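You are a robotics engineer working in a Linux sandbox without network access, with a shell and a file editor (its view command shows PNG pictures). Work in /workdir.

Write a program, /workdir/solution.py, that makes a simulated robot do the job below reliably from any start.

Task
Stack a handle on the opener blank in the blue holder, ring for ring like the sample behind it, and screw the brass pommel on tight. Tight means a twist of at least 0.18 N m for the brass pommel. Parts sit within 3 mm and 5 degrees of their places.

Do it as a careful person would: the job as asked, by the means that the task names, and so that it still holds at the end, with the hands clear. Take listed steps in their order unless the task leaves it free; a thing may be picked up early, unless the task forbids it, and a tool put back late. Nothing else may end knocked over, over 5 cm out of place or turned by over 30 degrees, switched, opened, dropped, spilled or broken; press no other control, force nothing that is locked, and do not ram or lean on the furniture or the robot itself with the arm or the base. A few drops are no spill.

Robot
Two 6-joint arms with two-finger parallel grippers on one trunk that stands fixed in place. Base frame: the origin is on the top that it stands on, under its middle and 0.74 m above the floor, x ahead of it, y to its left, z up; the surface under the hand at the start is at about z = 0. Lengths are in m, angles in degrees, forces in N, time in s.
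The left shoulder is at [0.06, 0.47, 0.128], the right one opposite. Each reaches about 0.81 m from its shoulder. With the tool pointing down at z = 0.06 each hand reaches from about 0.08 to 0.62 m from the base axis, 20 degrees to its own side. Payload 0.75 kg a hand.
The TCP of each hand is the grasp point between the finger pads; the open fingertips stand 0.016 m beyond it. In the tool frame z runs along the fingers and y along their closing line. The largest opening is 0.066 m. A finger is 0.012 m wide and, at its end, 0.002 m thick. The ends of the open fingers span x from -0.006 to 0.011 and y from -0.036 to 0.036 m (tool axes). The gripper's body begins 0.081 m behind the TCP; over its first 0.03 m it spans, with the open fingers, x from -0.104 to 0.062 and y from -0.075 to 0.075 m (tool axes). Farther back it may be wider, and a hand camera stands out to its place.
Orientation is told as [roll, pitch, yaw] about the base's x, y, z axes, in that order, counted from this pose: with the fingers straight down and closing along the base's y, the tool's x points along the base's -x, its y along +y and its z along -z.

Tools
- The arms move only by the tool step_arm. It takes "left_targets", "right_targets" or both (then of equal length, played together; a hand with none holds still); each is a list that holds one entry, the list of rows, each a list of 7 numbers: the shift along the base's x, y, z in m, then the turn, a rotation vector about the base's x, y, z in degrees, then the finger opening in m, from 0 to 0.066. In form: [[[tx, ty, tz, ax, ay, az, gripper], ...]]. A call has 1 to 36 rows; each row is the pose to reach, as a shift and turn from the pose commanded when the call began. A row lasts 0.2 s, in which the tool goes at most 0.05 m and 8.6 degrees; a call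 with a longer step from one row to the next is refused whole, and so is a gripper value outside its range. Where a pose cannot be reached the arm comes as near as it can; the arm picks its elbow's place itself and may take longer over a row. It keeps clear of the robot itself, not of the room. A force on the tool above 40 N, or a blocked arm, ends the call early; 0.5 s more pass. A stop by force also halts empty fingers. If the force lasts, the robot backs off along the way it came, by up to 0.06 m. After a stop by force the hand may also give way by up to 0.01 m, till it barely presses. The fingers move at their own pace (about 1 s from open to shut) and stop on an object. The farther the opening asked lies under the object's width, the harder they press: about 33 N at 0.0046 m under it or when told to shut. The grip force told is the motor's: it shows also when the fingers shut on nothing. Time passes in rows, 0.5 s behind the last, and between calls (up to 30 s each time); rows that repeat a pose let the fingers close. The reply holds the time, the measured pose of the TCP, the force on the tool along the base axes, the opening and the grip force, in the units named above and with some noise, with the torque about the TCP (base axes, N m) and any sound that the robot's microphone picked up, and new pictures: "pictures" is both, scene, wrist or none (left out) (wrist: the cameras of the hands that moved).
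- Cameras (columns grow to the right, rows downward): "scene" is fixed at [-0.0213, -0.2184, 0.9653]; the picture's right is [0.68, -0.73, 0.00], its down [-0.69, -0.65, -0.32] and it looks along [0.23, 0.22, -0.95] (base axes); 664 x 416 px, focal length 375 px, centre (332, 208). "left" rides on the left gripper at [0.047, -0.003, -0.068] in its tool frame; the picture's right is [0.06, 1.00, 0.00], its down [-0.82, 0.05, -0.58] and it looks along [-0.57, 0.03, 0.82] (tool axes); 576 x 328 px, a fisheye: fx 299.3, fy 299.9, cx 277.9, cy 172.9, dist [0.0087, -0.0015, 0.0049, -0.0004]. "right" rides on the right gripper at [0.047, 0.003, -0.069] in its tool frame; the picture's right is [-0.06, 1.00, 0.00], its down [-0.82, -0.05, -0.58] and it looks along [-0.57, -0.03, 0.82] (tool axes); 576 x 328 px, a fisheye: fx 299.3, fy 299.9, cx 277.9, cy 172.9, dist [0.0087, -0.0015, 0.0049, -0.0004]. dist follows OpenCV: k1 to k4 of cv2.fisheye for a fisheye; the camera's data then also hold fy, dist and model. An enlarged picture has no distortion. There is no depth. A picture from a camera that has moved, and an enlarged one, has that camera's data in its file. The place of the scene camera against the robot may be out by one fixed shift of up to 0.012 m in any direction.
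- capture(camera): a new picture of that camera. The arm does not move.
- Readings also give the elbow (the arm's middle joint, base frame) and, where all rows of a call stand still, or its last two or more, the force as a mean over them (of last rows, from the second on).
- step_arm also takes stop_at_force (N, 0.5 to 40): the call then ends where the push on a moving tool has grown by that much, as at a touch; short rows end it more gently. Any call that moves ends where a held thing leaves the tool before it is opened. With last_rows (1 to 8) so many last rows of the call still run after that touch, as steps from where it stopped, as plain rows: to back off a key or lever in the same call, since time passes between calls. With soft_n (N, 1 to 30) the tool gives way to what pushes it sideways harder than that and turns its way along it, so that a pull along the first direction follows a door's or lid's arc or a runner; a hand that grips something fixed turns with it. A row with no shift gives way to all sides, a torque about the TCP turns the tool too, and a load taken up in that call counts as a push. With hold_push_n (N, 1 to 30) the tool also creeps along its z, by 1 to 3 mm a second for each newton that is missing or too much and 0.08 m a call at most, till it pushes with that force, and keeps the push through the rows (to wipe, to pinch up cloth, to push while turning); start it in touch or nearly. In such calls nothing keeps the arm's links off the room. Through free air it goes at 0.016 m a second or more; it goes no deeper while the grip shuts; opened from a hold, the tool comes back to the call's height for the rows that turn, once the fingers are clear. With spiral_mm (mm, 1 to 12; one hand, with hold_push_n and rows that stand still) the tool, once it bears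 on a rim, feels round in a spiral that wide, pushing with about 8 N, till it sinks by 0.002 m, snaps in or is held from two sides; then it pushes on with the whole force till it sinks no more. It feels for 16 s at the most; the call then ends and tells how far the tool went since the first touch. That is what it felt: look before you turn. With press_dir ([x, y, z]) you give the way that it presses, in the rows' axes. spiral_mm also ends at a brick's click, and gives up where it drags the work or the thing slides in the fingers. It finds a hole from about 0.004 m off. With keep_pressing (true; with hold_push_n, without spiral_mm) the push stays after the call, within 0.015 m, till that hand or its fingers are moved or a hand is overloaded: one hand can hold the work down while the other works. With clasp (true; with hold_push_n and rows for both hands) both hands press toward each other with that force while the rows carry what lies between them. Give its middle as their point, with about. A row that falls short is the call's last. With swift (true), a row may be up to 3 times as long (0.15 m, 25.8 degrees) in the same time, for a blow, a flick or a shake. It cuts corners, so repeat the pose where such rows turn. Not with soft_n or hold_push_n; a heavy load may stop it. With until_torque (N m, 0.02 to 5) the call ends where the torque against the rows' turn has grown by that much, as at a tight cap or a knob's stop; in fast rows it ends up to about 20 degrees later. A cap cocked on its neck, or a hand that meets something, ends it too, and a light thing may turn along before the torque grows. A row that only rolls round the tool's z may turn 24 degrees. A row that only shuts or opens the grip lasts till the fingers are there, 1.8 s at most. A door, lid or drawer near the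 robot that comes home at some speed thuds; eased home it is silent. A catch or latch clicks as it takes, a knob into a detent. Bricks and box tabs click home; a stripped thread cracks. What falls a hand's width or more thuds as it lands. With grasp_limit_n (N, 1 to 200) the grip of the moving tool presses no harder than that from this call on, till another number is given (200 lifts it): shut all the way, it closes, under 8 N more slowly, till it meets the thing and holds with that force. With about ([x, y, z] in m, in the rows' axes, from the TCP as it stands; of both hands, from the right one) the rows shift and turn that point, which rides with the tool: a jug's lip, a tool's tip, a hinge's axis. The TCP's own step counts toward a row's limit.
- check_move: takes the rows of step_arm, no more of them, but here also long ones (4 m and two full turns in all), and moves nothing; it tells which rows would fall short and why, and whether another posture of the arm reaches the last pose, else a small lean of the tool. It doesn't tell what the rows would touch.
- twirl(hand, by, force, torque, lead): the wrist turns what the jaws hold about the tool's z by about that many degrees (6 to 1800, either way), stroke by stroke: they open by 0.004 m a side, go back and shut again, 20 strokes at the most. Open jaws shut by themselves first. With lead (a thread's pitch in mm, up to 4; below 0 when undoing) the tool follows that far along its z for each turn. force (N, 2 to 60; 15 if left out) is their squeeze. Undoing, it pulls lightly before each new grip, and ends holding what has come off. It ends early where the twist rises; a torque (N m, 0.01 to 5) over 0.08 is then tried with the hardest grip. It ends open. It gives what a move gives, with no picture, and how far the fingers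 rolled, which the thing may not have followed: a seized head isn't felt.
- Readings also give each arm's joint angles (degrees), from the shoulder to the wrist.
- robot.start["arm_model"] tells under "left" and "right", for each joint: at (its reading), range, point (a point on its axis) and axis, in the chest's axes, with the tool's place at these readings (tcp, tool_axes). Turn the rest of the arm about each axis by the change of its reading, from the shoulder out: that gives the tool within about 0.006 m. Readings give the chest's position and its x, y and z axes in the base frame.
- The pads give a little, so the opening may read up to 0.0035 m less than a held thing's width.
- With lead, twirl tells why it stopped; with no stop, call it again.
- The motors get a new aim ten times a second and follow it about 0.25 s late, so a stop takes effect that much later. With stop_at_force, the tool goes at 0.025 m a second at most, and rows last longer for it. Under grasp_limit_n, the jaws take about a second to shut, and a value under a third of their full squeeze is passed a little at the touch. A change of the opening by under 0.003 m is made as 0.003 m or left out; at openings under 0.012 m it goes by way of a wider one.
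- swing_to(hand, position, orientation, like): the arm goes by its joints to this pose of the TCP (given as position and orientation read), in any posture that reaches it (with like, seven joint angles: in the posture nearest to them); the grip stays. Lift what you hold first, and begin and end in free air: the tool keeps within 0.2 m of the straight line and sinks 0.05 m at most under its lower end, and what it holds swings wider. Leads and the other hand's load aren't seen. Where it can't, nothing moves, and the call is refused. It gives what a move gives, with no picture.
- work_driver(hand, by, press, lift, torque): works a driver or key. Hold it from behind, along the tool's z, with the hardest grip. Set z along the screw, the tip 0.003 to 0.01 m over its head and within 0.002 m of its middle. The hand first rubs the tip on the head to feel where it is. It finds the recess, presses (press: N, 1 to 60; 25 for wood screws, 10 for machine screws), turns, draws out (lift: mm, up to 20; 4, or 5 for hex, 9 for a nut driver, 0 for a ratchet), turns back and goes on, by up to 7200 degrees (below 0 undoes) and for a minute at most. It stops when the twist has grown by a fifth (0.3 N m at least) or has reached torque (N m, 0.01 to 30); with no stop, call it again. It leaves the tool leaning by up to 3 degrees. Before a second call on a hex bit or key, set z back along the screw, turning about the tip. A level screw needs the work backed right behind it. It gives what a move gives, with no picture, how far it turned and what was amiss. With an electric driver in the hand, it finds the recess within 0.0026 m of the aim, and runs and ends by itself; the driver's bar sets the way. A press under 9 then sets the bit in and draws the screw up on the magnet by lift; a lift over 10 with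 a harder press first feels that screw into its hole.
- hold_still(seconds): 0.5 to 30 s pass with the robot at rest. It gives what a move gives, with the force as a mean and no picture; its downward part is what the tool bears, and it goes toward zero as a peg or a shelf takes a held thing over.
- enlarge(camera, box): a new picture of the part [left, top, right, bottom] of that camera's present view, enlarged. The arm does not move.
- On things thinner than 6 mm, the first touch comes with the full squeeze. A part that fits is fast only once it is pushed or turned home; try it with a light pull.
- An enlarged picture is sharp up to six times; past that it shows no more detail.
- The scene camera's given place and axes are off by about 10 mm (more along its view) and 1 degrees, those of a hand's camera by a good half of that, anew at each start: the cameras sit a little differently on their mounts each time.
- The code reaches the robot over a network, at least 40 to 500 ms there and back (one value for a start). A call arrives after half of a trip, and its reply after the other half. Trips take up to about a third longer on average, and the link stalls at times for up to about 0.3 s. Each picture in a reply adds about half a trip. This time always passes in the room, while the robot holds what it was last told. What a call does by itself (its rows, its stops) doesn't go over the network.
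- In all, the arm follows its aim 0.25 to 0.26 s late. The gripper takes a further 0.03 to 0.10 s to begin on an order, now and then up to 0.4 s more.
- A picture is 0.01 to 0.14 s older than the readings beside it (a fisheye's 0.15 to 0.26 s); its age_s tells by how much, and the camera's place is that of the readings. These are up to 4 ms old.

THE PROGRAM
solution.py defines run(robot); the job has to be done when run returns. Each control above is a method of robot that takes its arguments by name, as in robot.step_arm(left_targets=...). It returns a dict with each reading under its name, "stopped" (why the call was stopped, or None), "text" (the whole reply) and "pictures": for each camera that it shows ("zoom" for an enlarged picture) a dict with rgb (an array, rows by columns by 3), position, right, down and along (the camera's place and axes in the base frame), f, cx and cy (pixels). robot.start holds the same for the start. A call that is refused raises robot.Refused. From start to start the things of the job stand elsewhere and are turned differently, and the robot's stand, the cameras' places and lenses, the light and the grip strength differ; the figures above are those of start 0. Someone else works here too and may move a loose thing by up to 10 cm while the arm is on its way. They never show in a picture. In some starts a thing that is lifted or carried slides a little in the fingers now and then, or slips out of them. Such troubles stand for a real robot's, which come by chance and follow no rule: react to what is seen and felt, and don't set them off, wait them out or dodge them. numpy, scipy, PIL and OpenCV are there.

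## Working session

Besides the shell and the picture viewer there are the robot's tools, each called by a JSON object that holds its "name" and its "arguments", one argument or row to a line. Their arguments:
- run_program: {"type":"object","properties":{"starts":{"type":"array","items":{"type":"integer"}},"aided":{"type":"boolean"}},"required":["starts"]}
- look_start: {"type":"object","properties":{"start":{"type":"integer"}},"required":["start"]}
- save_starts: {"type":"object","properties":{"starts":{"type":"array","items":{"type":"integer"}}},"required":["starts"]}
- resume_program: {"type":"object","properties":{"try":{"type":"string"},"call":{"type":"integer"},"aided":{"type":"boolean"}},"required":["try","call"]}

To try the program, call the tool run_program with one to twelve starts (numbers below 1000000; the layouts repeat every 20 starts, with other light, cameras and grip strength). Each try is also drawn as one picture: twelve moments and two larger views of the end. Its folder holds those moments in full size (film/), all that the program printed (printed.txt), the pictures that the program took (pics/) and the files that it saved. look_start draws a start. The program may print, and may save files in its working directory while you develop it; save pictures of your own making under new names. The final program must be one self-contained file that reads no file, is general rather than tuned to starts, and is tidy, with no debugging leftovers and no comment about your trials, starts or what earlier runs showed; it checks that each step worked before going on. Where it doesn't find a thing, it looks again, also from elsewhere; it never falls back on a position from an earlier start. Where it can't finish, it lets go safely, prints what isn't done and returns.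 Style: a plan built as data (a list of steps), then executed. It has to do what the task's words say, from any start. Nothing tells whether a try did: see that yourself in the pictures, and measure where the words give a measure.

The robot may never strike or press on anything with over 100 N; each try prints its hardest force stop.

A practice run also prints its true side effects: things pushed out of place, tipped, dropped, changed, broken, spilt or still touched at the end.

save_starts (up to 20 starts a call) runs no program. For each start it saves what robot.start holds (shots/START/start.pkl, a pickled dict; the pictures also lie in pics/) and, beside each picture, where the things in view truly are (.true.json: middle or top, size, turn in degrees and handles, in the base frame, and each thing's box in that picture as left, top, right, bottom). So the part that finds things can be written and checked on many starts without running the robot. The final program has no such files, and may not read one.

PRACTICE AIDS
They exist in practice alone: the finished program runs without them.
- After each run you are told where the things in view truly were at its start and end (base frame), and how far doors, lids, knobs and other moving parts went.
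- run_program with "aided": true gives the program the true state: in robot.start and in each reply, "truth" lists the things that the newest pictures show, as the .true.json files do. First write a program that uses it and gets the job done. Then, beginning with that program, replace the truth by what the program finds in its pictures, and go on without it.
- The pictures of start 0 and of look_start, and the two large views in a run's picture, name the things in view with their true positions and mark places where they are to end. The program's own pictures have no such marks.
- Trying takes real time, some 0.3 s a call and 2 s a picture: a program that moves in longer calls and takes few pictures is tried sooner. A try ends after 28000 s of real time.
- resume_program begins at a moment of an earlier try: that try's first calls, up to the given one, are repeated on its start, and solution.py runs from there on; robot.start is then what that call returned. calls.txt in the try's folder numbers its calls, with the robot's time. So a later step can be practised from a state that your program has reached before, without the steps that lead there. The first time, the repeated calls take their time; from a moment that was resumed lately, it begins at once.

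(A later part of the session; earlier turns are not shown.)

```bash
cd /workdir; cat src/p0*.py src/p1*.py src/p2*.py src/p3*.py
```

```text
"""Stack the opener's handle like the sample and screw the pommel on.

Lengths are in metres and, unless a name says degrees, angles in radians.
A pose is a pair of a position and a rotation matrix, in the base frame.
"""
from contextlib import suppress
from copy import copy
from dataclasses import dataclass, field, replace
from functools import cached_property, lru_cache
from itertools import product

import cv2
import numpy as np
from scipy.optimize import least_squares
from scipy.spatial.transform import Rotation


# ---------------------------------------------------------------- geometry

UP = np.array([0.0, 0.0, 1.0])
TOOL_DOWN = np.diag([-1.0, 1.0, -1.0])
ORIGIN = (np.zeros(3), np.eye(3))


def norm(v):
    return float(np.linalg.norm(v))


def unit(v):
    return v / (np.linalg.norm(v, axis=-1, keepdims=True) + 1e-12)


def turn(vector):
    return Rotation.from_rotvec(vector).as_matrix()


def turn_of(matrix):
    return Rotation.from_matrix(matrix).as_rotvec()


def attitude(yaw_deg, tilt_deg):
    """The tool pointing down, its fingers tilted toward the given heading."""
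    angles = [0, -tilt_deg, yaw_deg]
    return Rotation.from_euler("xyz", angles, degrees=True).as_matrix() @ TOOL_DOWN


def heading(v):
    return float(np.degrees(np.arctan2(v[1], v[0])))


def degrees_between(a, b):
    return float(np.degrees(np.arccos(np.clip(unit(a) @ unit(b), -1, 1))))


def swing(a, b):
    """The smallest rotation that takes direction a to direction b."""
    axis = np.cross(a, b)
    if norm(axis) < 1e-9:
        axis = np.cross(a, [0.6, 0.8, 0.0])
    return turn(unit(axis) * np.radians(degrees_between(a, b)))


def compose(a, b):
    return a[0] + a[1] @ b[0], a[1] @ b[1]


def invert(a):
    return -a[1].T @ a[0], a[1].T


def place(pose, points):
    return pose[0] + np.asarray(points) @ pose[1].T


def shifted(pose, shift):
    return pose[0] + shift, pose[1]


def nudged(pose, twist):
    return pose[0] + twist[:3], turn(twist[3:]) @ pose[1]


def difference(a, b):
    """The shift and turn that take pose b to pose a."""
    return np.r_[a[0] - b[0], turn_of(a[1] @ b[1].T)]


def standing(x, y, yaw=0.0, z=0.0):
    return np.array([x, y, z], float), turn(UP * yaw)


# An outline is a pair of arrays: points on a body's visible edges, and the
# edges' directions there. The eye is given in the body's own frame.

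def join(outlines):
    return tuple(np.vstack(part) for part in zip(*outlines))


def segment(a, b, step):
    a, b = np.array(a, float), np.array(b, float)
    count = max(1, round(norm(b - a) / step))
    along = (np.arange(count)[:, None] + 0.5) / count
    return a + (b - a) * along, np.tile(unit(b - a), (count, 1))


def box_outline(low, high, eye, step):
    corners = np.array([low, high], float)
    facing = np.array([eye < corners[0], eye > corners[1]])
    lines = []
    for axis, s, t in product(range(3), (0, 1), (0, 1)):
        i, j = (axis + 1) % 3, (axis + 2) % 3
        if facing[s, i] or facing[t, j]:
            ends = corners.copy()
            ends[:, i], ends[:, j] = corners[s, i], corners[t, j]
            lines.append(segment(*ends, step))
    return join(lines)


def turned_outline(profile, eye, step, creases=(), count=64):
    """Outline of a turned body; its profile lists (radius, height) upward."""
    profile = np.array(profile, float)
    angle = np.arange(count) * 2 * np.pi / count
    out = np.c_[np.cos(angle), np.sin(angle), np.zeros(count)]
    run = np.diff(profile, axis=0)
    normal = unit(np.c_[run[:, 1], -run[:, 0]])
    level = normal[:, 0] * profile[:-1, 0] + normal[:, 1] * (profile[:-1, 1] - eye[2])
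    facing = normal[:, :1] * (out @ eye) > level[:, None]
    lines = []
    for k in range(1, len(profile) - 1):
        seen = facing[k - 1] | facing[k] if k in creases else facing[k - 1] != facing[k]
        lines.append((profile[k, 0] * out[seen] + profile[k, 1] * UP, np.cross(UP, out[seen])))
    for k, spread in enumerate(normal[:, 0] * norm(eye[:2])):
        if abs(level[k]) < spread and norm(run[k]) > 0.7 * step:
            for side in (-1, 1):
                at = np.arctan2(eye[1], eye[0]) + side * np.arccos(level[k] / spread)
                ends = [(r * np.cos(at), r * np.sin(at), z) for r, z in profile[k:k + 2]]
                lines.append(segment(*ends, step))
    return join(lines)


# ---------------------------------------------------------------- pictures

@dataclass
class Fit:
    """A body's pose in a picture, and how well its edges bear that out."""
    pose: tuple
    information: np.ndarray
    support: float
    seen: float


class View:
    """A picture together with the lens and the place of its camera."""

    def __init__(self, picture, pose=None):
        self.image = picture["rgb"].astype(np.float32)
        self.size = np.array(self.image.shape[1::-1])
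        self.focal = np.array([picture["f"], picture.get("fy", picture["f"])], float)
        self.centre = np.array([picture["cx"], picture["cy"]], float)
        self.fisheye = picture["dist"] if picture.get("model") == "fisheye" else None
        axes = np.array([picture["right"], picture["down"], picture["along"]]).T
        told = np.array(picture["position"], float), Rotation.from_matrix(axes).as_matrix()
        self.pose = pose or told
        self.covered = np.zeros(self.image.shape[:2], np.uint8)
        self._grain = {}

    @cached_property
    def yellowness(self):
        """The same view showing how yellow things are: brass stands out even where it mirrors the table."""
        red, green, blue = cv2.split(cv2.GaussianBlur(self.image, (0, 0), 0.6) + 20)
        other = copy(self)
        other.image, other._grain = np.dstack([80 * np.log((red + green) / 2 / blue), 0.3 * red]), {}
        return other

    def pixels(self, points):
        """Pixels of points that are given in the camera's frame."""
        if self.fisheye is None:
            flat = points[..., :2] / np.maximum(points[..., 2:], 1e-4)
        else:
            off_axis = np.hypot(points[..., 0], points[..., 1]) + 1e-12
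            angle = np.arctan2(off_axis, points[..., 2])
            bent = angle * np.polyval([*self.fisheye[::-1], 1], np.minimum(angle, 1.5) ** 2)
            flat = points[..., :2] * (bent / off_axis)[..., None]
        return flat * self.focal + self.centre

    def project(self, points):
        return self.pixels((np.asarray(points) - self.pose[0]) @ self.pose[1])

    def scale(self, point):
        """Pixels per metre at a point."""
        return self.focal[0] / norm(point - self.pose[0])

    def sample(self, pixels, image=None, blend=cv2.INTER_LINEAR):
        image = self.image if image is None else image
        grid = np.clip(pixels, -9, 9999).astype(np.float32).reshape(-1, pixels.shape[-2], 2)
        values = cv2.remap(image, grid, None, blend, borderMode=cv2.BORDER_REPLICATE)
        return values.reshape(*pixels.shape[:-1], -1)

    def shows(self, pixels):
        inside = ((pixels > 3) & (pixels < self.size - 4)).all(-1)
        return inside & (self.sample(pixels, self.covered, cv2.INTER_NEAREST)[..., 0] == 0)

    def cover(self, points, margin):
        """Mark what the hull of these points hides."""
        hull = cv2.convexHull(np.clip(self.project(points), -9999, 9999).astype(np.int32))
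        cv2.fillConvexPoly(self.covered, hull, 1)
        cv2.polylines(self.covered, [hull], True, 1, max(1, int(2 * margin)))

    def trace(self, outline, pose):
        """An outline's offsets from the body's origin, pixels and normals."""
        points, tangents = outline(place(invert(pose), self.pose[0]))
        offsets, tangents = points @ pose[1].T, tangents @ pose[1].T
        pixels = self.project(pose[0] + offsets)
        along = unit(self.project(pose[0] + offsets + 1e-4 * tangents) - pixels)
        return offsets, pixels, np.c_[-along[:, 1], along[:, 0]]

    def edges(self, pixels, normals, reach):
        """Distance along each normal to the likeliest edge, and its strength."""
        stride = max(0.5, reach / 12)
        steps = np.arange(-reach - 3 * stride, reach + 3.1 * stride, stride)
        across = pixels[:, None] + steps[None, :, None] * normals[:, None]
        along = np.c_[normals[:, 1], -normals[:, 0]][:, None]
        strip = sum(self.sample(across + k * along, blend=cv2.INTER_CUBIC) for k in (-1, 0, 1)) / 3
        slope = np.linalg.norm(strip[:, 4:] - strip[:, :-4], axis=2) / 2
        steps, inner = steps[3:-3], slope[:, 1:-1]
        peak = (inner >= slope[:, :-2]) & (inner > slope[:, 2:])
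        best = (np.sqrt(inner) * peak * np.exp(-0.8 * (steps / reach) ** 2)).argmax(1)
        row = np.arange(len(best))
        before, at, after = (slope[row, best + k] for k in range(3))
        between = 0.5 * (before - after) / np.minimum(before - 2 * at + after, -1e-6)
        found = peak[row, best] & (at > 1.5) & self.shows(pixels)
        return (np.where(found, steps[best] + stride * between, 0),
                np.where(found, np.minimum(at / 12, 1), 0))

    def fit(self, outline, pose, spread, prior=None):
        """Pull an outline onto the picture's edges; spread bounds shift and turn."""
        prior = prior or pose
        stiffness = np.diag(1 / np.square(spread))
        scale = self.scale(pose[0])
        fine = max(2, 0.00045 * scale)
        for reach in [*np.geomspace(max(8, 0.003 * scale), fine, 6), fine]:
            offsets, pixels, normals = self.trace(outline, pose)
            distance, strength = self.edges(pixels, normals, reach)
            moved = self.project(pose[0] + offsets + 1e-5 * np.eye(3)[:, None]) - pixels
            slope = (moved * normals).sum(2).T / 1e-5
            slope = np.c_[slope, np.cross(offsets, slope)]
            twist, pull = np.zeros(6), stiffness @ difference(prior, pose)
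            for _ in range(4):
                left = distance - slope @ twist
                weight = strength / (1 + (3 * left / reach) ** 2) ** 2 * min(1, 2 * fine / reach) ** 2
                information = slope.T @ (slope * weight[:, None])
                twist = np.linalg.solve(information + stiffness, slope.T @ (weight * distance) + pull)
            pose = nudged(pose, twist)
        seen = self.shows(pixels)
        borne = np.sqrt(strength) * np.exp(-2 * ((distance - slope @ twist) / fine) ** 2)
        return Fit(pose, information, borne.sum() / max(seen.sum(), 1), seen.mean())

    def grain(self, shrink):
        """The direction of the edge at each pixel, as a doubled angle."""
        if shrink not in self._grain:
            small = cv2.resize(self.image, None, fx=1 / shrink, fy=1 / shrink, interpolation=cv2.INTER_AREA)
            self._grain[shrink] = edge_grain(small, 1.0) * (self.covered[::shrink, ::shrink, None] == 0)[
                :small.shape[0], :small.shape[1]]
        return self._grain[shrink]

    def align(self, outline, pose, within):
        """Slide an outline across the picture to where it meets most edges."""
        shrink = 2 if self.scale(pose[0]) < 6000 else 4
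        _, pixels, normals = self.trace(outline, pose)
        span = int(within * self.scale(pose[0]) / shrink) + 2
        grain = self.grain(shrink)
        cells = np.round((pixels + 0.5) / shrink - 0.5).astype(int)
        keep = ((cells >= -span) & (cells < np.array(grain.shape[1::-1]) + span)).all(1)
        if keep.sum() < 8:
            return pose, 0.0
        cells, normals = cells[keep], normals[keep]
        low, high = cells.min(0), cells.max(0) + 1
        stamp = np.zeros((*(high - low)[::-1], 2), np.float32)
        np.add.at(stamp, tuple((cells - low).T[::-1]), doubled(normals))
        grain = cv2.copyMakeBorder(grain, *[2 * span] * 4, cv2.BORDER_CONSTANT)
        grain = grain[low[1] + span:high[1] + 3 * span, low[0] + span:high[0] + 3 * span]
        score = cv2.matchTemplate(grain, stamp, cv2.TM_CCORR)
        shift = (np.array(np.unravel_index(score.argmax(), score.shape)[::-1]) - span) * shrink
        sight = unit(pose[0] - self.pose[0])
        sideways = np.linalg.svd(sight[None])[2][1:]
        slope = (self.project(pose[0] + 1e-3 * sideways) - self.project(pose[0])).T / 1e-3
        return shifted(pose, np.linalg.solve(slope, shift) @ sideways), score.max() / len(keep)

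    def fits_near(self, outline, pose, spread, within, depths=(0, 0.005, -0.005)):
        """Fits of an outline begun at a pose, and round it at several distances from the camera."""
        sight = unit(pose[0] - self.pose[0])
        starts = [self.align(outline, shifted(pose, depth * sight), within)[0] for depth in depths]
        return [self.fit(outline, start, spread) for start in (pose, *starts)]


def best_of(fits):
    return max(fits, key=lambda fit: fit.support)


def doubled(normals):
    return np.stack([normals[..., 0] ** 2 - normals[..., 1] ** 2, 2 * normals[..., 0] * normals[..., 1]], -1)


def edge_grain(image, blur):
    smooth = cv2.GaussianBlur(image, (0, 0), blur)
    slopes = np.stack([cv2.Sobel(smooth, -1, 1, 0), cv2.Sobel(smooth, -1, 0, 1)], -1) / 8
    grain = doubled(slopes).sum(2)
    return grain / (np.linalg.norm(grain, axis=2, keepdims=True) + 30)


# ---------------------------------------------------------------- the arm's linkage

JOINTS = [0, 1, 3, 4, 5, 6]
FLANGE = turn([0, -np.pi / 2, 0]) @ TOOL_DOWN


@dataclass(frozen=True)
class Linkage:
    """Closed-form kinematics of one arm. Each method takes one case or rows of them."""
    shoulder: np.ndarray
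    upper: float
    fore: float
    hand: float
    bend: float
    offsets: np.ndarray

    @classmethod
    def from_model(cls, model, chest):
        points = np.array(model["point"])[JOINTS]
        upper = points[2] - points[1]
        lean = np.arctan2(upper @ np.cross(model["axis"][1], UP), upper[2])
        return cls(points[1] + chest, norm(upper), norm(points[4] - points[2]),
                   norm(model["tcp"] - points[4]), lean - np.radians(model["at"][1]), np.zeros(6))

    def frames(self, q):
        """The elbow, the wrist and the tool's attitude."""
        q = q + self.offsets
        lean, pitch = q[..., 1:2] + self.bend, q[..., 1:2] + q[..., 2:3] - np.pi / 2
        out = np.stack([np.cos(q[..., 0]), np.sin(q[..., 0]), 0 * q[..., 0]], -1)
        elbow = self.shoulder + self.upper * (np.sin(lean) * out + np.cos(lean) * UP)
        wrist = elbow + self.fore * (np.cos(pitch) * out - np.sin(pitch) * UP)
        forearm = Rotation.from_euler("ZY", np.concatenate([q[..., :1], pitch], -1))
        return elbow, wrist, (forearm * Rotation.from_euler("XYX", q[..., 3:])).as_matrix() @ FLANGE

    def forward(self, q):
        _, wrist, axes = self.frames(q)
        return wrist + self.hand * axes[..., 2], axes

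    def inverse(self, pose):
        """Joint angles for a pose; out of reach, the elbow is straight."""
        position, axes = pose
        wrist = position - self.hand * axes[..., 2] - self.shoulder
        out, up = np.hypot(wrist[..., 0], wrist[..., 1]), wrist[..., 2]
        span = np.hypot(out, up)
        spread = (self.upper ** 2 + span ** 2 - self.fore ** 2) / (2 * self.upper * span)
        lean = np.arctan2(out, up) - np.arccos(np.clip(spread, -1, 1))
        pitch = np.arctan2(self.upper * np.cos(lean) - up, out - self.upper * np.sin(lean))
        base, lift = np.arctan2(wrist[..., 1], wrist[..., 0]), lean - self.bend
        forearm = Rotation.from_euler("ZY", np.stack([base, pitch], -1))
        hand = (forearm.inv() * Rotation.from_matrix(axes @ FLANGE.T)).as_euler("XYX")
        return np.concatenate([np.stack([base, lift, pitch + np.pi / 2 - lift], -1), hand], -1) - self.offsets

    def jacobian(self, q, point):
        """How a point of the tool shifts and turns with each joint."""
        positions, axes = self.forward(q + 1e-6 * np.eye(7, 6, -1))
        positions = positions + axes @ point
        return np.c_[positions[1:] - positions[0], turn_of(axes[1:] @ axes[0].T)].T / 1e-6
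```

```bash
cd /workdir; cat src/p4*.py src/p5*.py src/p6*.py
```

```text
# ---------------------------------------------------------------- what the things look like

RADIUS = 0.013
POMMEL, SLEEVE = "brass pommel", "maple sleeve"
HEIGHT = {
    "brass ferrule": 0.011, "black spacer": 0.005, "white spacer": 0.005, "red spacer": 0.005,
    "blue spacer": 0.005, "green spacer": 0.005, "yellow spacer": 0.005, "copper ring": 0.005,
    "leather washer": 0.009, SLEEVE: 0.020, POMMEL: 0.018,
}
RINGS = [kind for kind in HEIGHT if kind != POMMEL]

BOARD_HALF, BOARD_TOP, PEDESTAL_TOP = 0.087, 0.009, 0.017
PEGS = np.array([(x, y, PEDESTAL_TOP) for x, y in product((-0.058, 0, 0.058), repeat=2)])
SHOULDER_TOP, ROD_TOP = 0.076, 0.1915

# A tone is a hue in degrees, a saturation and a log brightness against the table's.
# Each surface has a range of each: glare makes it paler and brighter.
ANY_HUE = (-60, 300)
SURFACES = {
    "table": ((80, 150), (0.11, 0.3), (-0.4, 0.25)),
    "wood": ((27, 37), (0.2, 0.45), (0.4, 0.8)),
    "holder": ((203, 213), (0.35, 0.65), (-0.3, 0.4)),
    "brass": ((35, 42), (0.5, 0.95), (0.1, 0.65)),
    "pale": (ANY_HUE, (0, 0.13), (0.05, 1)),
    "grey": (ANY_HUE, (0, 0.1), (-0.8, -0.1)),
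    "dark": (ANY_HUE, (0, 0.3), (-3, -1.05)),
}
FACES = {
    "brass ferrule": ((35, 40), (0.1, 0.92), (0.33, 0.8)),
    "black spacer": (ANY_HUE, (0, 0.25), (-1.1, -0.15)),
    "white spacer": (ANY_HUE, (0, 0.12), (0.58, 0.9)),
    "red spacer": ((3, 10), (0.42, 0.95), (0.48, 0.8)),
    "blue spacer": ((211, 218), (0.35, 0.85), (0.35, 0.62)),
    "green spacer": ((112, 130), (0.24, 0.6), (0.28, 0.5)),
    "yellow spacer": ((38, 42), (0.45, 0.8), (0.62, 0.9)),
    "copper ring": ((19, 25), (0.12, 0.85), (0.4, 0.86)),
    "leather washer": ((19, 24), (0.5, 0.76), (-0.1, 0.3)),
    SLEEVE: ((30, 35), (0.2, 0.4), (0.52, 0.8)),
    POMMEL: ((35, 41), (0.45, 0.87), (0.25, 0.68)),
}
FLANKS = {
    "brass ferrule": ((34, 49), (0.8, 1), (-0.3, 0.6)),
    "black spacer": (ANY_HUE, (0, 0.62), (-2, -0.6)),
    "white spacer": (ANY_HUE, (0, 0.32), (0.15, 0.9)),
    "red spacer": ((4, 13), (0.75, 1), (-0.35, 0.65)),
    "blue spacer": ((209, 227), (0.3, 0.95), (-0.6, 0.45)),
    "green spacer": ((82, 130), (0.48, 0.85), (-0.8, 0.4)),
    "yellow spacer": ((38, 44), (0.62, 0.9), (0.4, 0.85)),
    "copper ring": ((21, 28), (0.62, 0.92), (0.15, 0.62)),
    "leather washer": ((21, 26), (0.64, 0.84), (-1.1, 0)),
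    SLEEVE: ((32, 38), (0.38, 0.7), (-0.45, 0.8)),
    POMMEL: ((35, 59), (0.7, 1), (-0.8, 0.6)),
}
ANY_SIDE = {kind: [(min(face[0], flank[0]), max(face[1], flank[1])) for face, flank in zip(FACES[kind], FLANKS[kind])]
            for kind in HEIGHT}
# Tones that give a part away from afar, and those of the table, the holder and the wood in light or shade.
PATCHES = {**ANY_SIDE, "white spacer": (ANY_HUE, (0, 0.14), (0.45, 0.9)), "brass ferrule": ANY_SIDE[POMMEL],
           "copper ring": ((19, 27), (0.5, 0.92), (0.25, 0.86))}
GROUNDS = (((60, 160), (0.11, 0.5), (-1.3, 0.25)), ((195, 211), (0.3, 0.8), (-2, 0.4)), ((27, 38), (0.2, 0.62), (-0.7, 0.8)))
# High above the table, copper mirrors its green.
STACKED_FLANKS = {**FLANKS, "copper ring": ((27, 31), (0.82, 1), (-0.05, 0.45)), POMMEL: ((35, 48), (0.7, 1), (-0.5, 0.55))}


def tone_of(rgb, level):
    hsv = cv2.cvtColor(np.float32(rgb).reshape(-1, 1, 3) + 4, cv2.COLOR_RGB2HSV).reshape(np.shape(rgb))
    return np.stack([(hsv[..., 0] + 60) % 360 - 60, hsv[..., 1], np.log(hsv[..., 2].clip(1)) - level], -1)


def outside(values, low, high):
    return np.abs(values - np.clip(values, low, high))


def misfit(tones, ranges):
    """How far these tones lie outside a surface's ranges; the hue of a pale tone says little."""
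    hue, saturation, brightness = (outside(tones[..., k], *ranges[k]) for k in range(3))
    hue = np.radians(np.minimum(hue, 70)) * tones[..., 1]
    return (hue / 0.03) ** 2 + (saturation / 0.05) ** 2 + (brightness / 0.1) ** 2


def table_level(view):
    """Log brightness of the table top in a wide picture."""
    tones = tone_of(view.image[::3, ::3], 0)
    green = (np.abs(tones[..., 0] - 130) < 50) & (tones[..., 1] > 0.08)
    return float(np.median(tones[green if green.any() else ~green][:, 2]))


def part_outline(kind):
    half, rim = HEIGHT[kind] / 2, RADIUS - 0.00004
    if kind == POMMEL:
        dome = [(0.0129, 0.001), (0.0125, 0.003), (0.0117, 0.0047), (0.0098, 0.0066), (0.007, 0.008), (0.0035, 0.0088)]
        profile, creases = [(0, -half), (0.0128, -half), *dome, (0, half)], ()
    else:
        upper = [(rim, half - 0.0005), (rim - 0.0005, half), (0.0043, half), (0.0033, half - 0.001)]
        profile = [(0.0033, 0), *[(r, -z) for r, z in upper[::-1]], *upper, (0.0033, 0)]
        creases = (2, 3, 4, 5, 6, 7)

    def outline(eye):
        points, tangents = turned_outline(profile, eye, 0.001, creases)
        keep = (np.hypot(*points.T[:2]) > 0.006) | (points[:, 2] * np.sign(eye[2]) > 0)
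        return points[keep], tangents[keep]
    return outline


def tip_outline(bare):
    """The rod's threaded end, of which this length stands out of the stack."""
    profile = [(0, -0.03), (0.00285, -0.03), (0.00285, -0.0106), (0.003, -0.0104), (0.003, -0.0015), (0.002, 0), (0, 0)]

    def outline(eye):
        points, tangents = turned_outline(profile, eye, 0.0005, creases=(2, 5), count=40)
        keep = points[:, 2] > -min(0.022, bare - 0.001)
        return points[keep], tangents[keep]
    return outline


def board_outline(eye):
    return box_outline((-BOARD_HALF, -BOARD_HALF, 0), (BOARD_HALF, BOARD_HALF, BOARD_TOP), eye, 0.003)


def holder_outline(eye):
    return join([box_outline((-0.03, -0.05, 0), (0.03, 0.05, 0.008), eye, 0.002),
                 box_outline((-0.015, -0.031, 0.008), (0.015, 0.031, 0.03), eye, 0.002)])


def sample_outline(eye):
    label = [(-0.0356, -0.05, 0.003), (-0.0356, 0.05, 0.003), (-0.0284, 0.05, 0.03), (-0.0284, -0.05, 0.03)]
    return join([*(segment(label[k - 1], label[k], 0.003) for k in range(4)),
                 box_outline((0.0305, -0.04, 0.008), (0.0335, 0.04, 0.223), eye, 0.004),
                 turned_outline([(0, SHOULDER_TOP), (RADIUS, SHOULDER_TOP), (RADIUS, 0.19)], eye, 0.002)])


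def lattice(xs, ys, zs):
    return np.array(list(product(xs, ys, zs)), float)


def rim(half_x, half_y, z):
    steps = (-0.8, -0.4, 0, 0.4, 0.8)
    return np.vstack([lattice((-half_x, half_x), np.multiply(steps, half_y), [z]),
                      lattice(np.multiply(steps, half_x), (-half_y, half_y), [z])])


@dataclass(frozen=True)
class Fixture:
    """A large thing: its edges, and groups of points with the surfaces that may show there."""
    name: str
    outline: object
    symmetry_deg: int
    pattern: tuple
    least_score: float


BOARD = Fixture("board", board_outline, 90, (
    (rim(0.08, 0.08, BOARD_TOP), ("wood",)),
    (lattice((-0.029, 0.029), (-0.029, 0.029), [BOARD_TOP]), ("wood",)),
    (rim(0.098, 0.098, BOARD_TOP), ("table", "holder", "pale"))), 0.42)
HOLDER = Fixture("holder", holder_outline, 180, (
    (rim(0.024, 0.044, 0.008), ("holder",)),
    (rim(0.039, 0.059, 0.008), ("table", "wood", "pale"))), 0.45)
SAMPLE = Fixture("sample", sample_outline, 360, (
    (lattice([-0.032], (-0.044, -0.038, 0.038, 0.044), [0.016]), ("pale",)),
    (lattice((-0.005, 0.008), (-0.042, -0.036, 0.036, 0.042), [0.008]), ("dark",)),
    (lattice([0.03], (-0.032, -0.024, 0.024, 0.032), (0.1, 0.15, 0.21)), ("pale", "grey")),
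    (lattice([0.03], (-0.05, 0.05), (0.1, 0.15, 0.21)), ("table", "wood", "dark")),
    (lattice((-0.005, 0.005), (-0.005, 0.005), [0.19]), ("brass", "wood"))), 0.3)


# ---------------------------------------------------------------- finding things in a picture

WORK_AREA = np.array([(-0.25, -0.6), (0.75, 0.6)])


class Grid:
    """A grid on the table onto which pictures are laid out flat."""

    def __init__(self, area, cell):
        self.low, self.cell = area[0], cell
        self.xs, self.ys = (np.arange(low, high, cell) for low, high in area.T)

    def pixels(self, view, z):
        x, y = np.meshgrid(self.xs, self.ys, indexing="ij")
        return view.project(np.stack([x, y, np.full_like(x, z)], -1))

    def point(self, index, z):
        return np.r_[self.low + self.cell * np.array(index), z]


def find_fixture(view, level, fixture, count=1):
    """Poses of up to count such fixtures that the picture shows, best first."""
    grid, border = Grid(WORK_AREA, 0.004), 36
    tones = tone_of(view.image, level)
    surfaces = np.argmin([misfit(tones, ranges) for ranges in SURFACES.values()], axis=0)
    layers = {}
    for points, names in fixture.pattern:
        wanted = np.isin(surfaces, [list(SURFACES).index(name) for name in names]).astype(np.float32)
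        for z in np.unique(points[:, 2]):
            pixels = grid.pixels(view, z)
            layer = view.sample(pixels, wanted)[..., 0] * view.shows(pixels)
            layers[names, z] = np.pad(cv2.GaussianBlur(layer, (0, 0), 0.8), border)
    yaws = np.radians(np.arange(0, fixture.symmetry_deg, 6 if fixture.symmetry_deg < 360 else 10))
    rows, columns = len(grid.xs), len(grid.ys)
    scores = np.ones((len(yaws), rows, columns), np.float32)
    for score, yaw in zip(scores, yaws):
        for points, names in fixture.pattern:
            cells = np.round(points @ turn(UP * yaw).T / grid.cell).astype(int) + border
            score *= sum(layers[names, z][i:i + rows, j:j + columns]
                         for (i, j, _), z in zip(cells, points[:, 2])) / len(points)
    found = []
    while len(found) < count and scores.max() > fixture.least_score:
        k, i, j = np.unravel_index(scores.argmax(), scores.shape)
        found.append(standing(*grid.point((i, j), 0)[:2], yaws[k]))
        scores[:, max(0, i - 30):i + 30, max(0, j - 30):j + 30] = 0
    return found


# ---------------------------------------------------------------- the arm

class Setback(Exception):
    """A step went wrong in a way that another attempt may mend."""


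class Halt(Setback):
    """A move ended early, or without its load."""


WIDE_OPEN = 0.066
FINGERTIP = 0.0158
COMFORT = np.radians([(-165, 165), (-95, 64), (23, 168), (-150, 150), (10, 121), (-165, 165)])


def finger_section(back):
    """A finger's extent this far behind its tip: least x, most x and thickness."""
    return -0.0016 - 0.113 * back, 0.0092 + 0.197 * back, 0.002 + 0.42 * back


def finger_points(gap, side):
    points = []
    for back in (0, 0.006, 0.014, 0.024, 0.036, 0.05, 0.066):
        low, high, thick = finger_section(back)
        points.append(lattice(np.linspace(low, high, 3), side * (gap / 2 + np.array([0, thick])), [FINGERTIP - back]))
    return np.vstack(points)


def finger_outline(gap):
    lines = []
    for side in (-1, 1):
        near, far = (np.array([x, side * gap / 2, FINGERTIP]) for x in finger_section(0)[1::-1])
        lines += [segment(near, near + [0.0059, side * 0.0133, -0.03], 0.0015), segment(near, far, 0.001),
                  segment(far, far + [-0.0034, 0, -0.03], 0.0015)]
    return lambda eye: join(lines)


# Balls (x, y, z, radius) in the tool's frame round the rail, the cameras and the wrist.
GRIPPER_BALLS = np.array(
    [(x, y, -0.1, 0.024) for x in (-0.012, 0.012) for y in np.linspace(-0.056, 0.056, 5)]
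    + [(0.048, 0, -0.078, 0.018), (0.045, 0, -0.1, 0.02), (-0.05, 0, -0.108, 0.03), (-0.08, 0, -0.108, 0.03),
       (-0.095, 0, -0.135, 0.032), (-0.05, 0, -0.15, 0.032)]
    + [(0, 0, z, 0.043) for z in (-0.14, -0.17, -0.2)])


class Arm:
    """One arm with its camera. It learns how far it truly stands from its readings."""

    # Joint offsets, shoulder shift, link lengths, and the camera's shift and turn.
    ERROR_SPREAD = np.r_[np.radians([1.5] * 6), [0.003] * 3, [0.002] * 2, [0.0005] * 3, np.radians([0.3] * 3)]

    def __init__(self, robot, side):
        self.robot, self.side = robot, side
        model = robot.start["arm_model"][side]
        self.told = self.linkage = Linkage.from_model(model, np.array(robot.start["chest position"]))
        axes, points = np.array(model["axis"])[JOINTS], np.array(model["point"])[JOINTS]
        self.senses = np.sign([axes[0, 2], 1, 1, axes[3] @ (points[4] - points[2]), 1, axes[5] @ model["tool_axes"][2]])
        self.opening = WIDE_OPEN
        self.load = None
        self.drift = np.zeros(3)
        self.rod_drift = None
        self.read(robot.start)
        self.aim = self.told.forward(self.q)
        self.lens = View(robot.start["pictures"][side])
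        self.level = table_level(self.lens)
        self.mount = self.seat = compose(invert(self.told.forward(self.q)), self.lens.pose)
        self.home = self.told.inverse((self.told.shoulder + [0.22, 0, 0.18], TOOL_DOWN))

    def read(self, reply):
        q = np.radians(reply[f"{self.side}_joint angles"])[JOINTS] * self.senses
        rest = reply[f"{self.side}_position"] - self.told.forward(q)[0]
        self.q = q + np.linalg.pinv(self.told.jacobian(q, ORIGIN[0])[:3]) @ rest
        self.gap = reply[f"{self.side}_finger_gap"]
        self.twist = -float(reply[f"{self.side}_wrist_torque"] @ self.told.forward(self.q)[1][:, 2])

    def with_errors(self, errors):
        told = self.told
        return (replace(told, offsets=errors[:6], shoulder=told.shoulder + errors[6:9],
                        upper=told.upper + errors[9], fore=told.fore + errors[10]),
                nudged(self.seat, errors[11:]))

    def seat_camera(self, view):
        """Find the camera's true place on the gripper from the open fingers in its picture."""
        view.pose, fingers = self.mount, finger_outline(self.gap)
        starts = [view.align(fingers, shifted(ORIGIN, depth * self.mount[1][:, 2]), 0.018)[0]
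                  for depth in np.arange(-0.016, 0.017, 0.004)]
        best = best_of(view.fit(fingers, pose, [0.01] * 3 + [0.005] * 3) for pose in starts)
        if best.support < 0.5:
            return False
        self.mount = self.seat = compose(invert(best.pose), self.mount)
        return True

    @property
    def tool(self):
        return self.linkage.forward(self.q)

    @property
    def camera(self):
        return compose(self.tool, self.mount)

    @property
    def parked(self):
        return np.abs(self.q - self.home).max() < np.radians(12)

    def bearing(self, point):
        return heading(point - self.linkage.shoulder)

    @staticmethod
    def can_take(q):
        return ((q > COMFORT[:, 0]) & (q < COMFORT[:, 1])).all(-1)

    def body(self, q, gap, load=None):
        """Balls that make up the arm at these joint angles: their centres and radii."""
        fingers = np.vstack([finger_points(gap, side) for side in (-1, 1)])
        balls = np.vstack([np.c_[fingers, np.zeros(len(fingers))], GRIPPER_BALLS,
                           *([] if load is None else [np.r_[load.pose[0], 0.016]])])
        elbow, wrist, axes = self.linkage.frames(np.atleast_2d(q))
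        hand = wrist[:, None] + (balls[:, :3] + self.linkage.hand * UP) @ axes.transpose(0, 2, 1)
        links = elbow[:, None] + np.linspace(0, 0.8, 5)[:, None] * (wrist - elbow)[:, None]
        return np.concatenate([hand, links], 1), np.r_[balls[:, 3], [0.05] * 5]

    def look(self, point, half_width):
        """An enlarged picture round a point, this many camera pixels to each side."""
        self.lens.pose = self.camera
        centre = np.clip(self.lens.project(point), half_width, self.lens.size - half_width)
        box = [int(edge) for edge in (*(centre - half_width), *(centre + half_width))]
        return self.view(self.robot.enlarge(camera=self.side, box=box)["pictures"]["zoom"])

    def view(self, picture):
        view = View(picture, self.camera)
        for side in (-1, 1):
            view.cover(place(self.tool, finger_points(self.gap, side)[:36]), 0)
        return view

    def trail(self, q):
        """How far beyond each joint its aim has to lie to move it down, and up, against weight and friction."""
        _, wrist, axes = self.told.frames(q)
        out = np.array([np.cos(q[0]), np.sin(q[0]), 0])
        hand = self.told.hand * axes[:, 2] @ out
        reach = (wrist - self.told.shoulder) @ out + hand / 2
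        sag = [0, 0.18 - 3.2 * reach, -0.33, 0, 0.03 - 2.2 * hand, 0]
        slack = [0.14, 0.31 + 1.62 * reach, 0.45, 0.12, 0.2 + 0.7 * abs(hand), 0.13]
        return np.radians(sag + np.outer((-1, 1), slack))

    def anchor(self):
        """Give the arm a known aim, at which it stays where it is."""
        aim = self.told.forward(self.q + self.trail(self.q).mean(0))
        angles = Rotation.from_matrix(aim[1] @ TOOL_DOWN).as_euler("xyz", degrees=True)
        like = np.insert(np.degrees(self.q * self.senses), 2, 0)
        self.aim = self.told.forward(self.q)
        with suppress(self.robot.Refused):
            reply = self.robot.swing_to(hand=self.side, position=aim[0].tolist(), orientation=angles.tolist(),
                                        like=like.tolist())
            self.read(reply)
            self.aim = self.told.forward(self.q) if reply["stopped"] else aim

    def send(self, rows, **limits):
        """Play rows of shifts and turns that count from the present aim."""
        targets = [[*map(float, row[:3]), *map(float, np.degrees(row[3:])), self.opening] for row in rows]
        reply = self.robot.step_arm(**{f"{self.side}_targets": [targets]}, **limits)
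        self.aim = nudged(self.aim, rows[-1])
        self.read(reply)
        if reply["stopped"]:
            self.anchor()
            raise Halt(reply["stopped"])
        if self.load is not None and self.gap < 0.02:
            raise Halt(f"the {self.load.kind} has left the fingers")

    def play(self, path, hold=0, insist=0.0):
        """Go through these joint angles, a row each; a joint that stuck gets up to insist more of a lead."""
        path = [*path, *[path[-1]] * hold]
        q, lead = self.q, self.told.inverse(self.aim) - self.q
        while path:
            rows = [np.zeros(6)]
            while path and len(rows) < 32 and norm(rows[-1][3:]) < 2.5:
                target = path.pop(0)
                down, up = self.trail(target)
                down, up = lead.clip(down - insist, down), lead.clip(up, up + insist)
                q, lead = target, np.clip(lead + (target - q) * (up - down) / np.radians(0.08), down, up)
                row = difference(self.told.forward(q + lead), self.aim)
                step = row - rows[-1]
                pieces = int(max(norm(step[:3]) / 0.048, norm(step[3:]) / np.radians(8.3))) + 1
                rows += list(np.linspace(rows[-1], row, pieces + 1)[1:])
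            self.send(rows[1:])

    def roll(self, angle, pace_deg, **limits):
        """Turn the last joint alone, by at most this much a row."""
        count = int(np.degrees(abs(angle)) / pace_deg) + 1
        self.send(np.linspace(np.zeros(6), np.r_[0, 0, 0, angle * self.aim[1][:, 2]], count + 1)[1:], **limits)

    def paced(self, dense, step):
        """Joint angles a row apart along a closely given way, easing off at both ends."""
        positions, axes = self.linkage.forward(dense)
        turns = np.linalg.norm(turn_of(axes[1:] @ axes[:-1].transpose(0, 2, 1)), axis=1)
        shifts = np.linalg.norm(np.diff(positions, axis=0), axis=1)
        effort = np.max([shifts, turns / 3.1, np.abs(np.diff(dense, axis=0)).max(1) / 3.75], axis=0) / step
        clock = np.r_[0, np.cumsum(effort + 1e-9)]
        paces = np.r_[0.5, np.ones(max(0, int(np.ceil(clock[-1] - 1.3)))), 0.55, 0.25]
        times = np.cumsum(paces) / paces.sum() * clock[-1]
        return np.stack([np.interp(times, clock, joint) for joint in dense.T], 1)

    def slide(self, *goals, step=0.012):
        """Take the tool through these poses in straight lines."""
        poses = [nudged(start, share * difference(goal, start))
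                 for start, goal in zip([self.tool, *goals], goals) for share in np.linspace(0, 1, 9)]
        self.play(self.paced(np.array([self.linkage.inverse(pose) for pose in poses]), step))

    def steer(self, goal, point):
        """A short step that puts a point of the tool right; it spares the stiff shoulder a small turn."""
        change = self.linkage.inverse(goal) - self.q
        lead = self.told.inverse(self.aim) - self.q - self.trail(self.q).mean(0)
        if abs(change[1]) < np.radians(0.8 if change[1] * lead[1] <= 0 else 0.15):
            weight = np.array([1, 1, 0.5, 0.04, 0.04, 0.04])
            slope = self.linkage.jacobian(self.q, point) * weight[:, None] * [1, 0, 1, 1, 1, 1]
            wanted = np.r_[place(goal, point) - place(self.tool, point), turn_of(goal[1] @ self.tool[1].T)]
            change = np.linalg.lstsq(slope, wanted * weight, rcond=None)[0]
        self.play([self.q + change], insist=np.radians(0.25))

    def miss(self, goal, point):
        return place(self.tool, point) - place(goal, point)

    def settle(self, goal, point, sideways, upward):
        """Steer until a point of the tool is this near its goal; tell whether it is."""
        for attempt in range(7):
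            miss, lenience = self.miss(goal, point), 1 + 0.15 * attempt
            if norm(miss[:2]) < sideways * lenience and abs(miss[2]) < upward * lenience:
                return True
            if attempt < 6:
                self.steer(goal, point)
        return False

    def jaws(self, opening):
        self.opening = opening
        self.send([np.zeros(6)])

    def lifted(self, q, height):
        """The nearest joint angles with the tool at least this high."""
        position, axes = self.linkage.forward(q)
        if position[2] >= height:
            return q
        inward = unit((self.linkage.shoulder - position) * [1, 1, 0])
        for back in np.arange(0, 0.15, 0.015):
            raised = self.linkage.inverse((np.r_[position[:2], height] + back * inward, axes))
            if raised[2] > np.radians(32):
                break
        return raised if self.can_take(raised) else q
```

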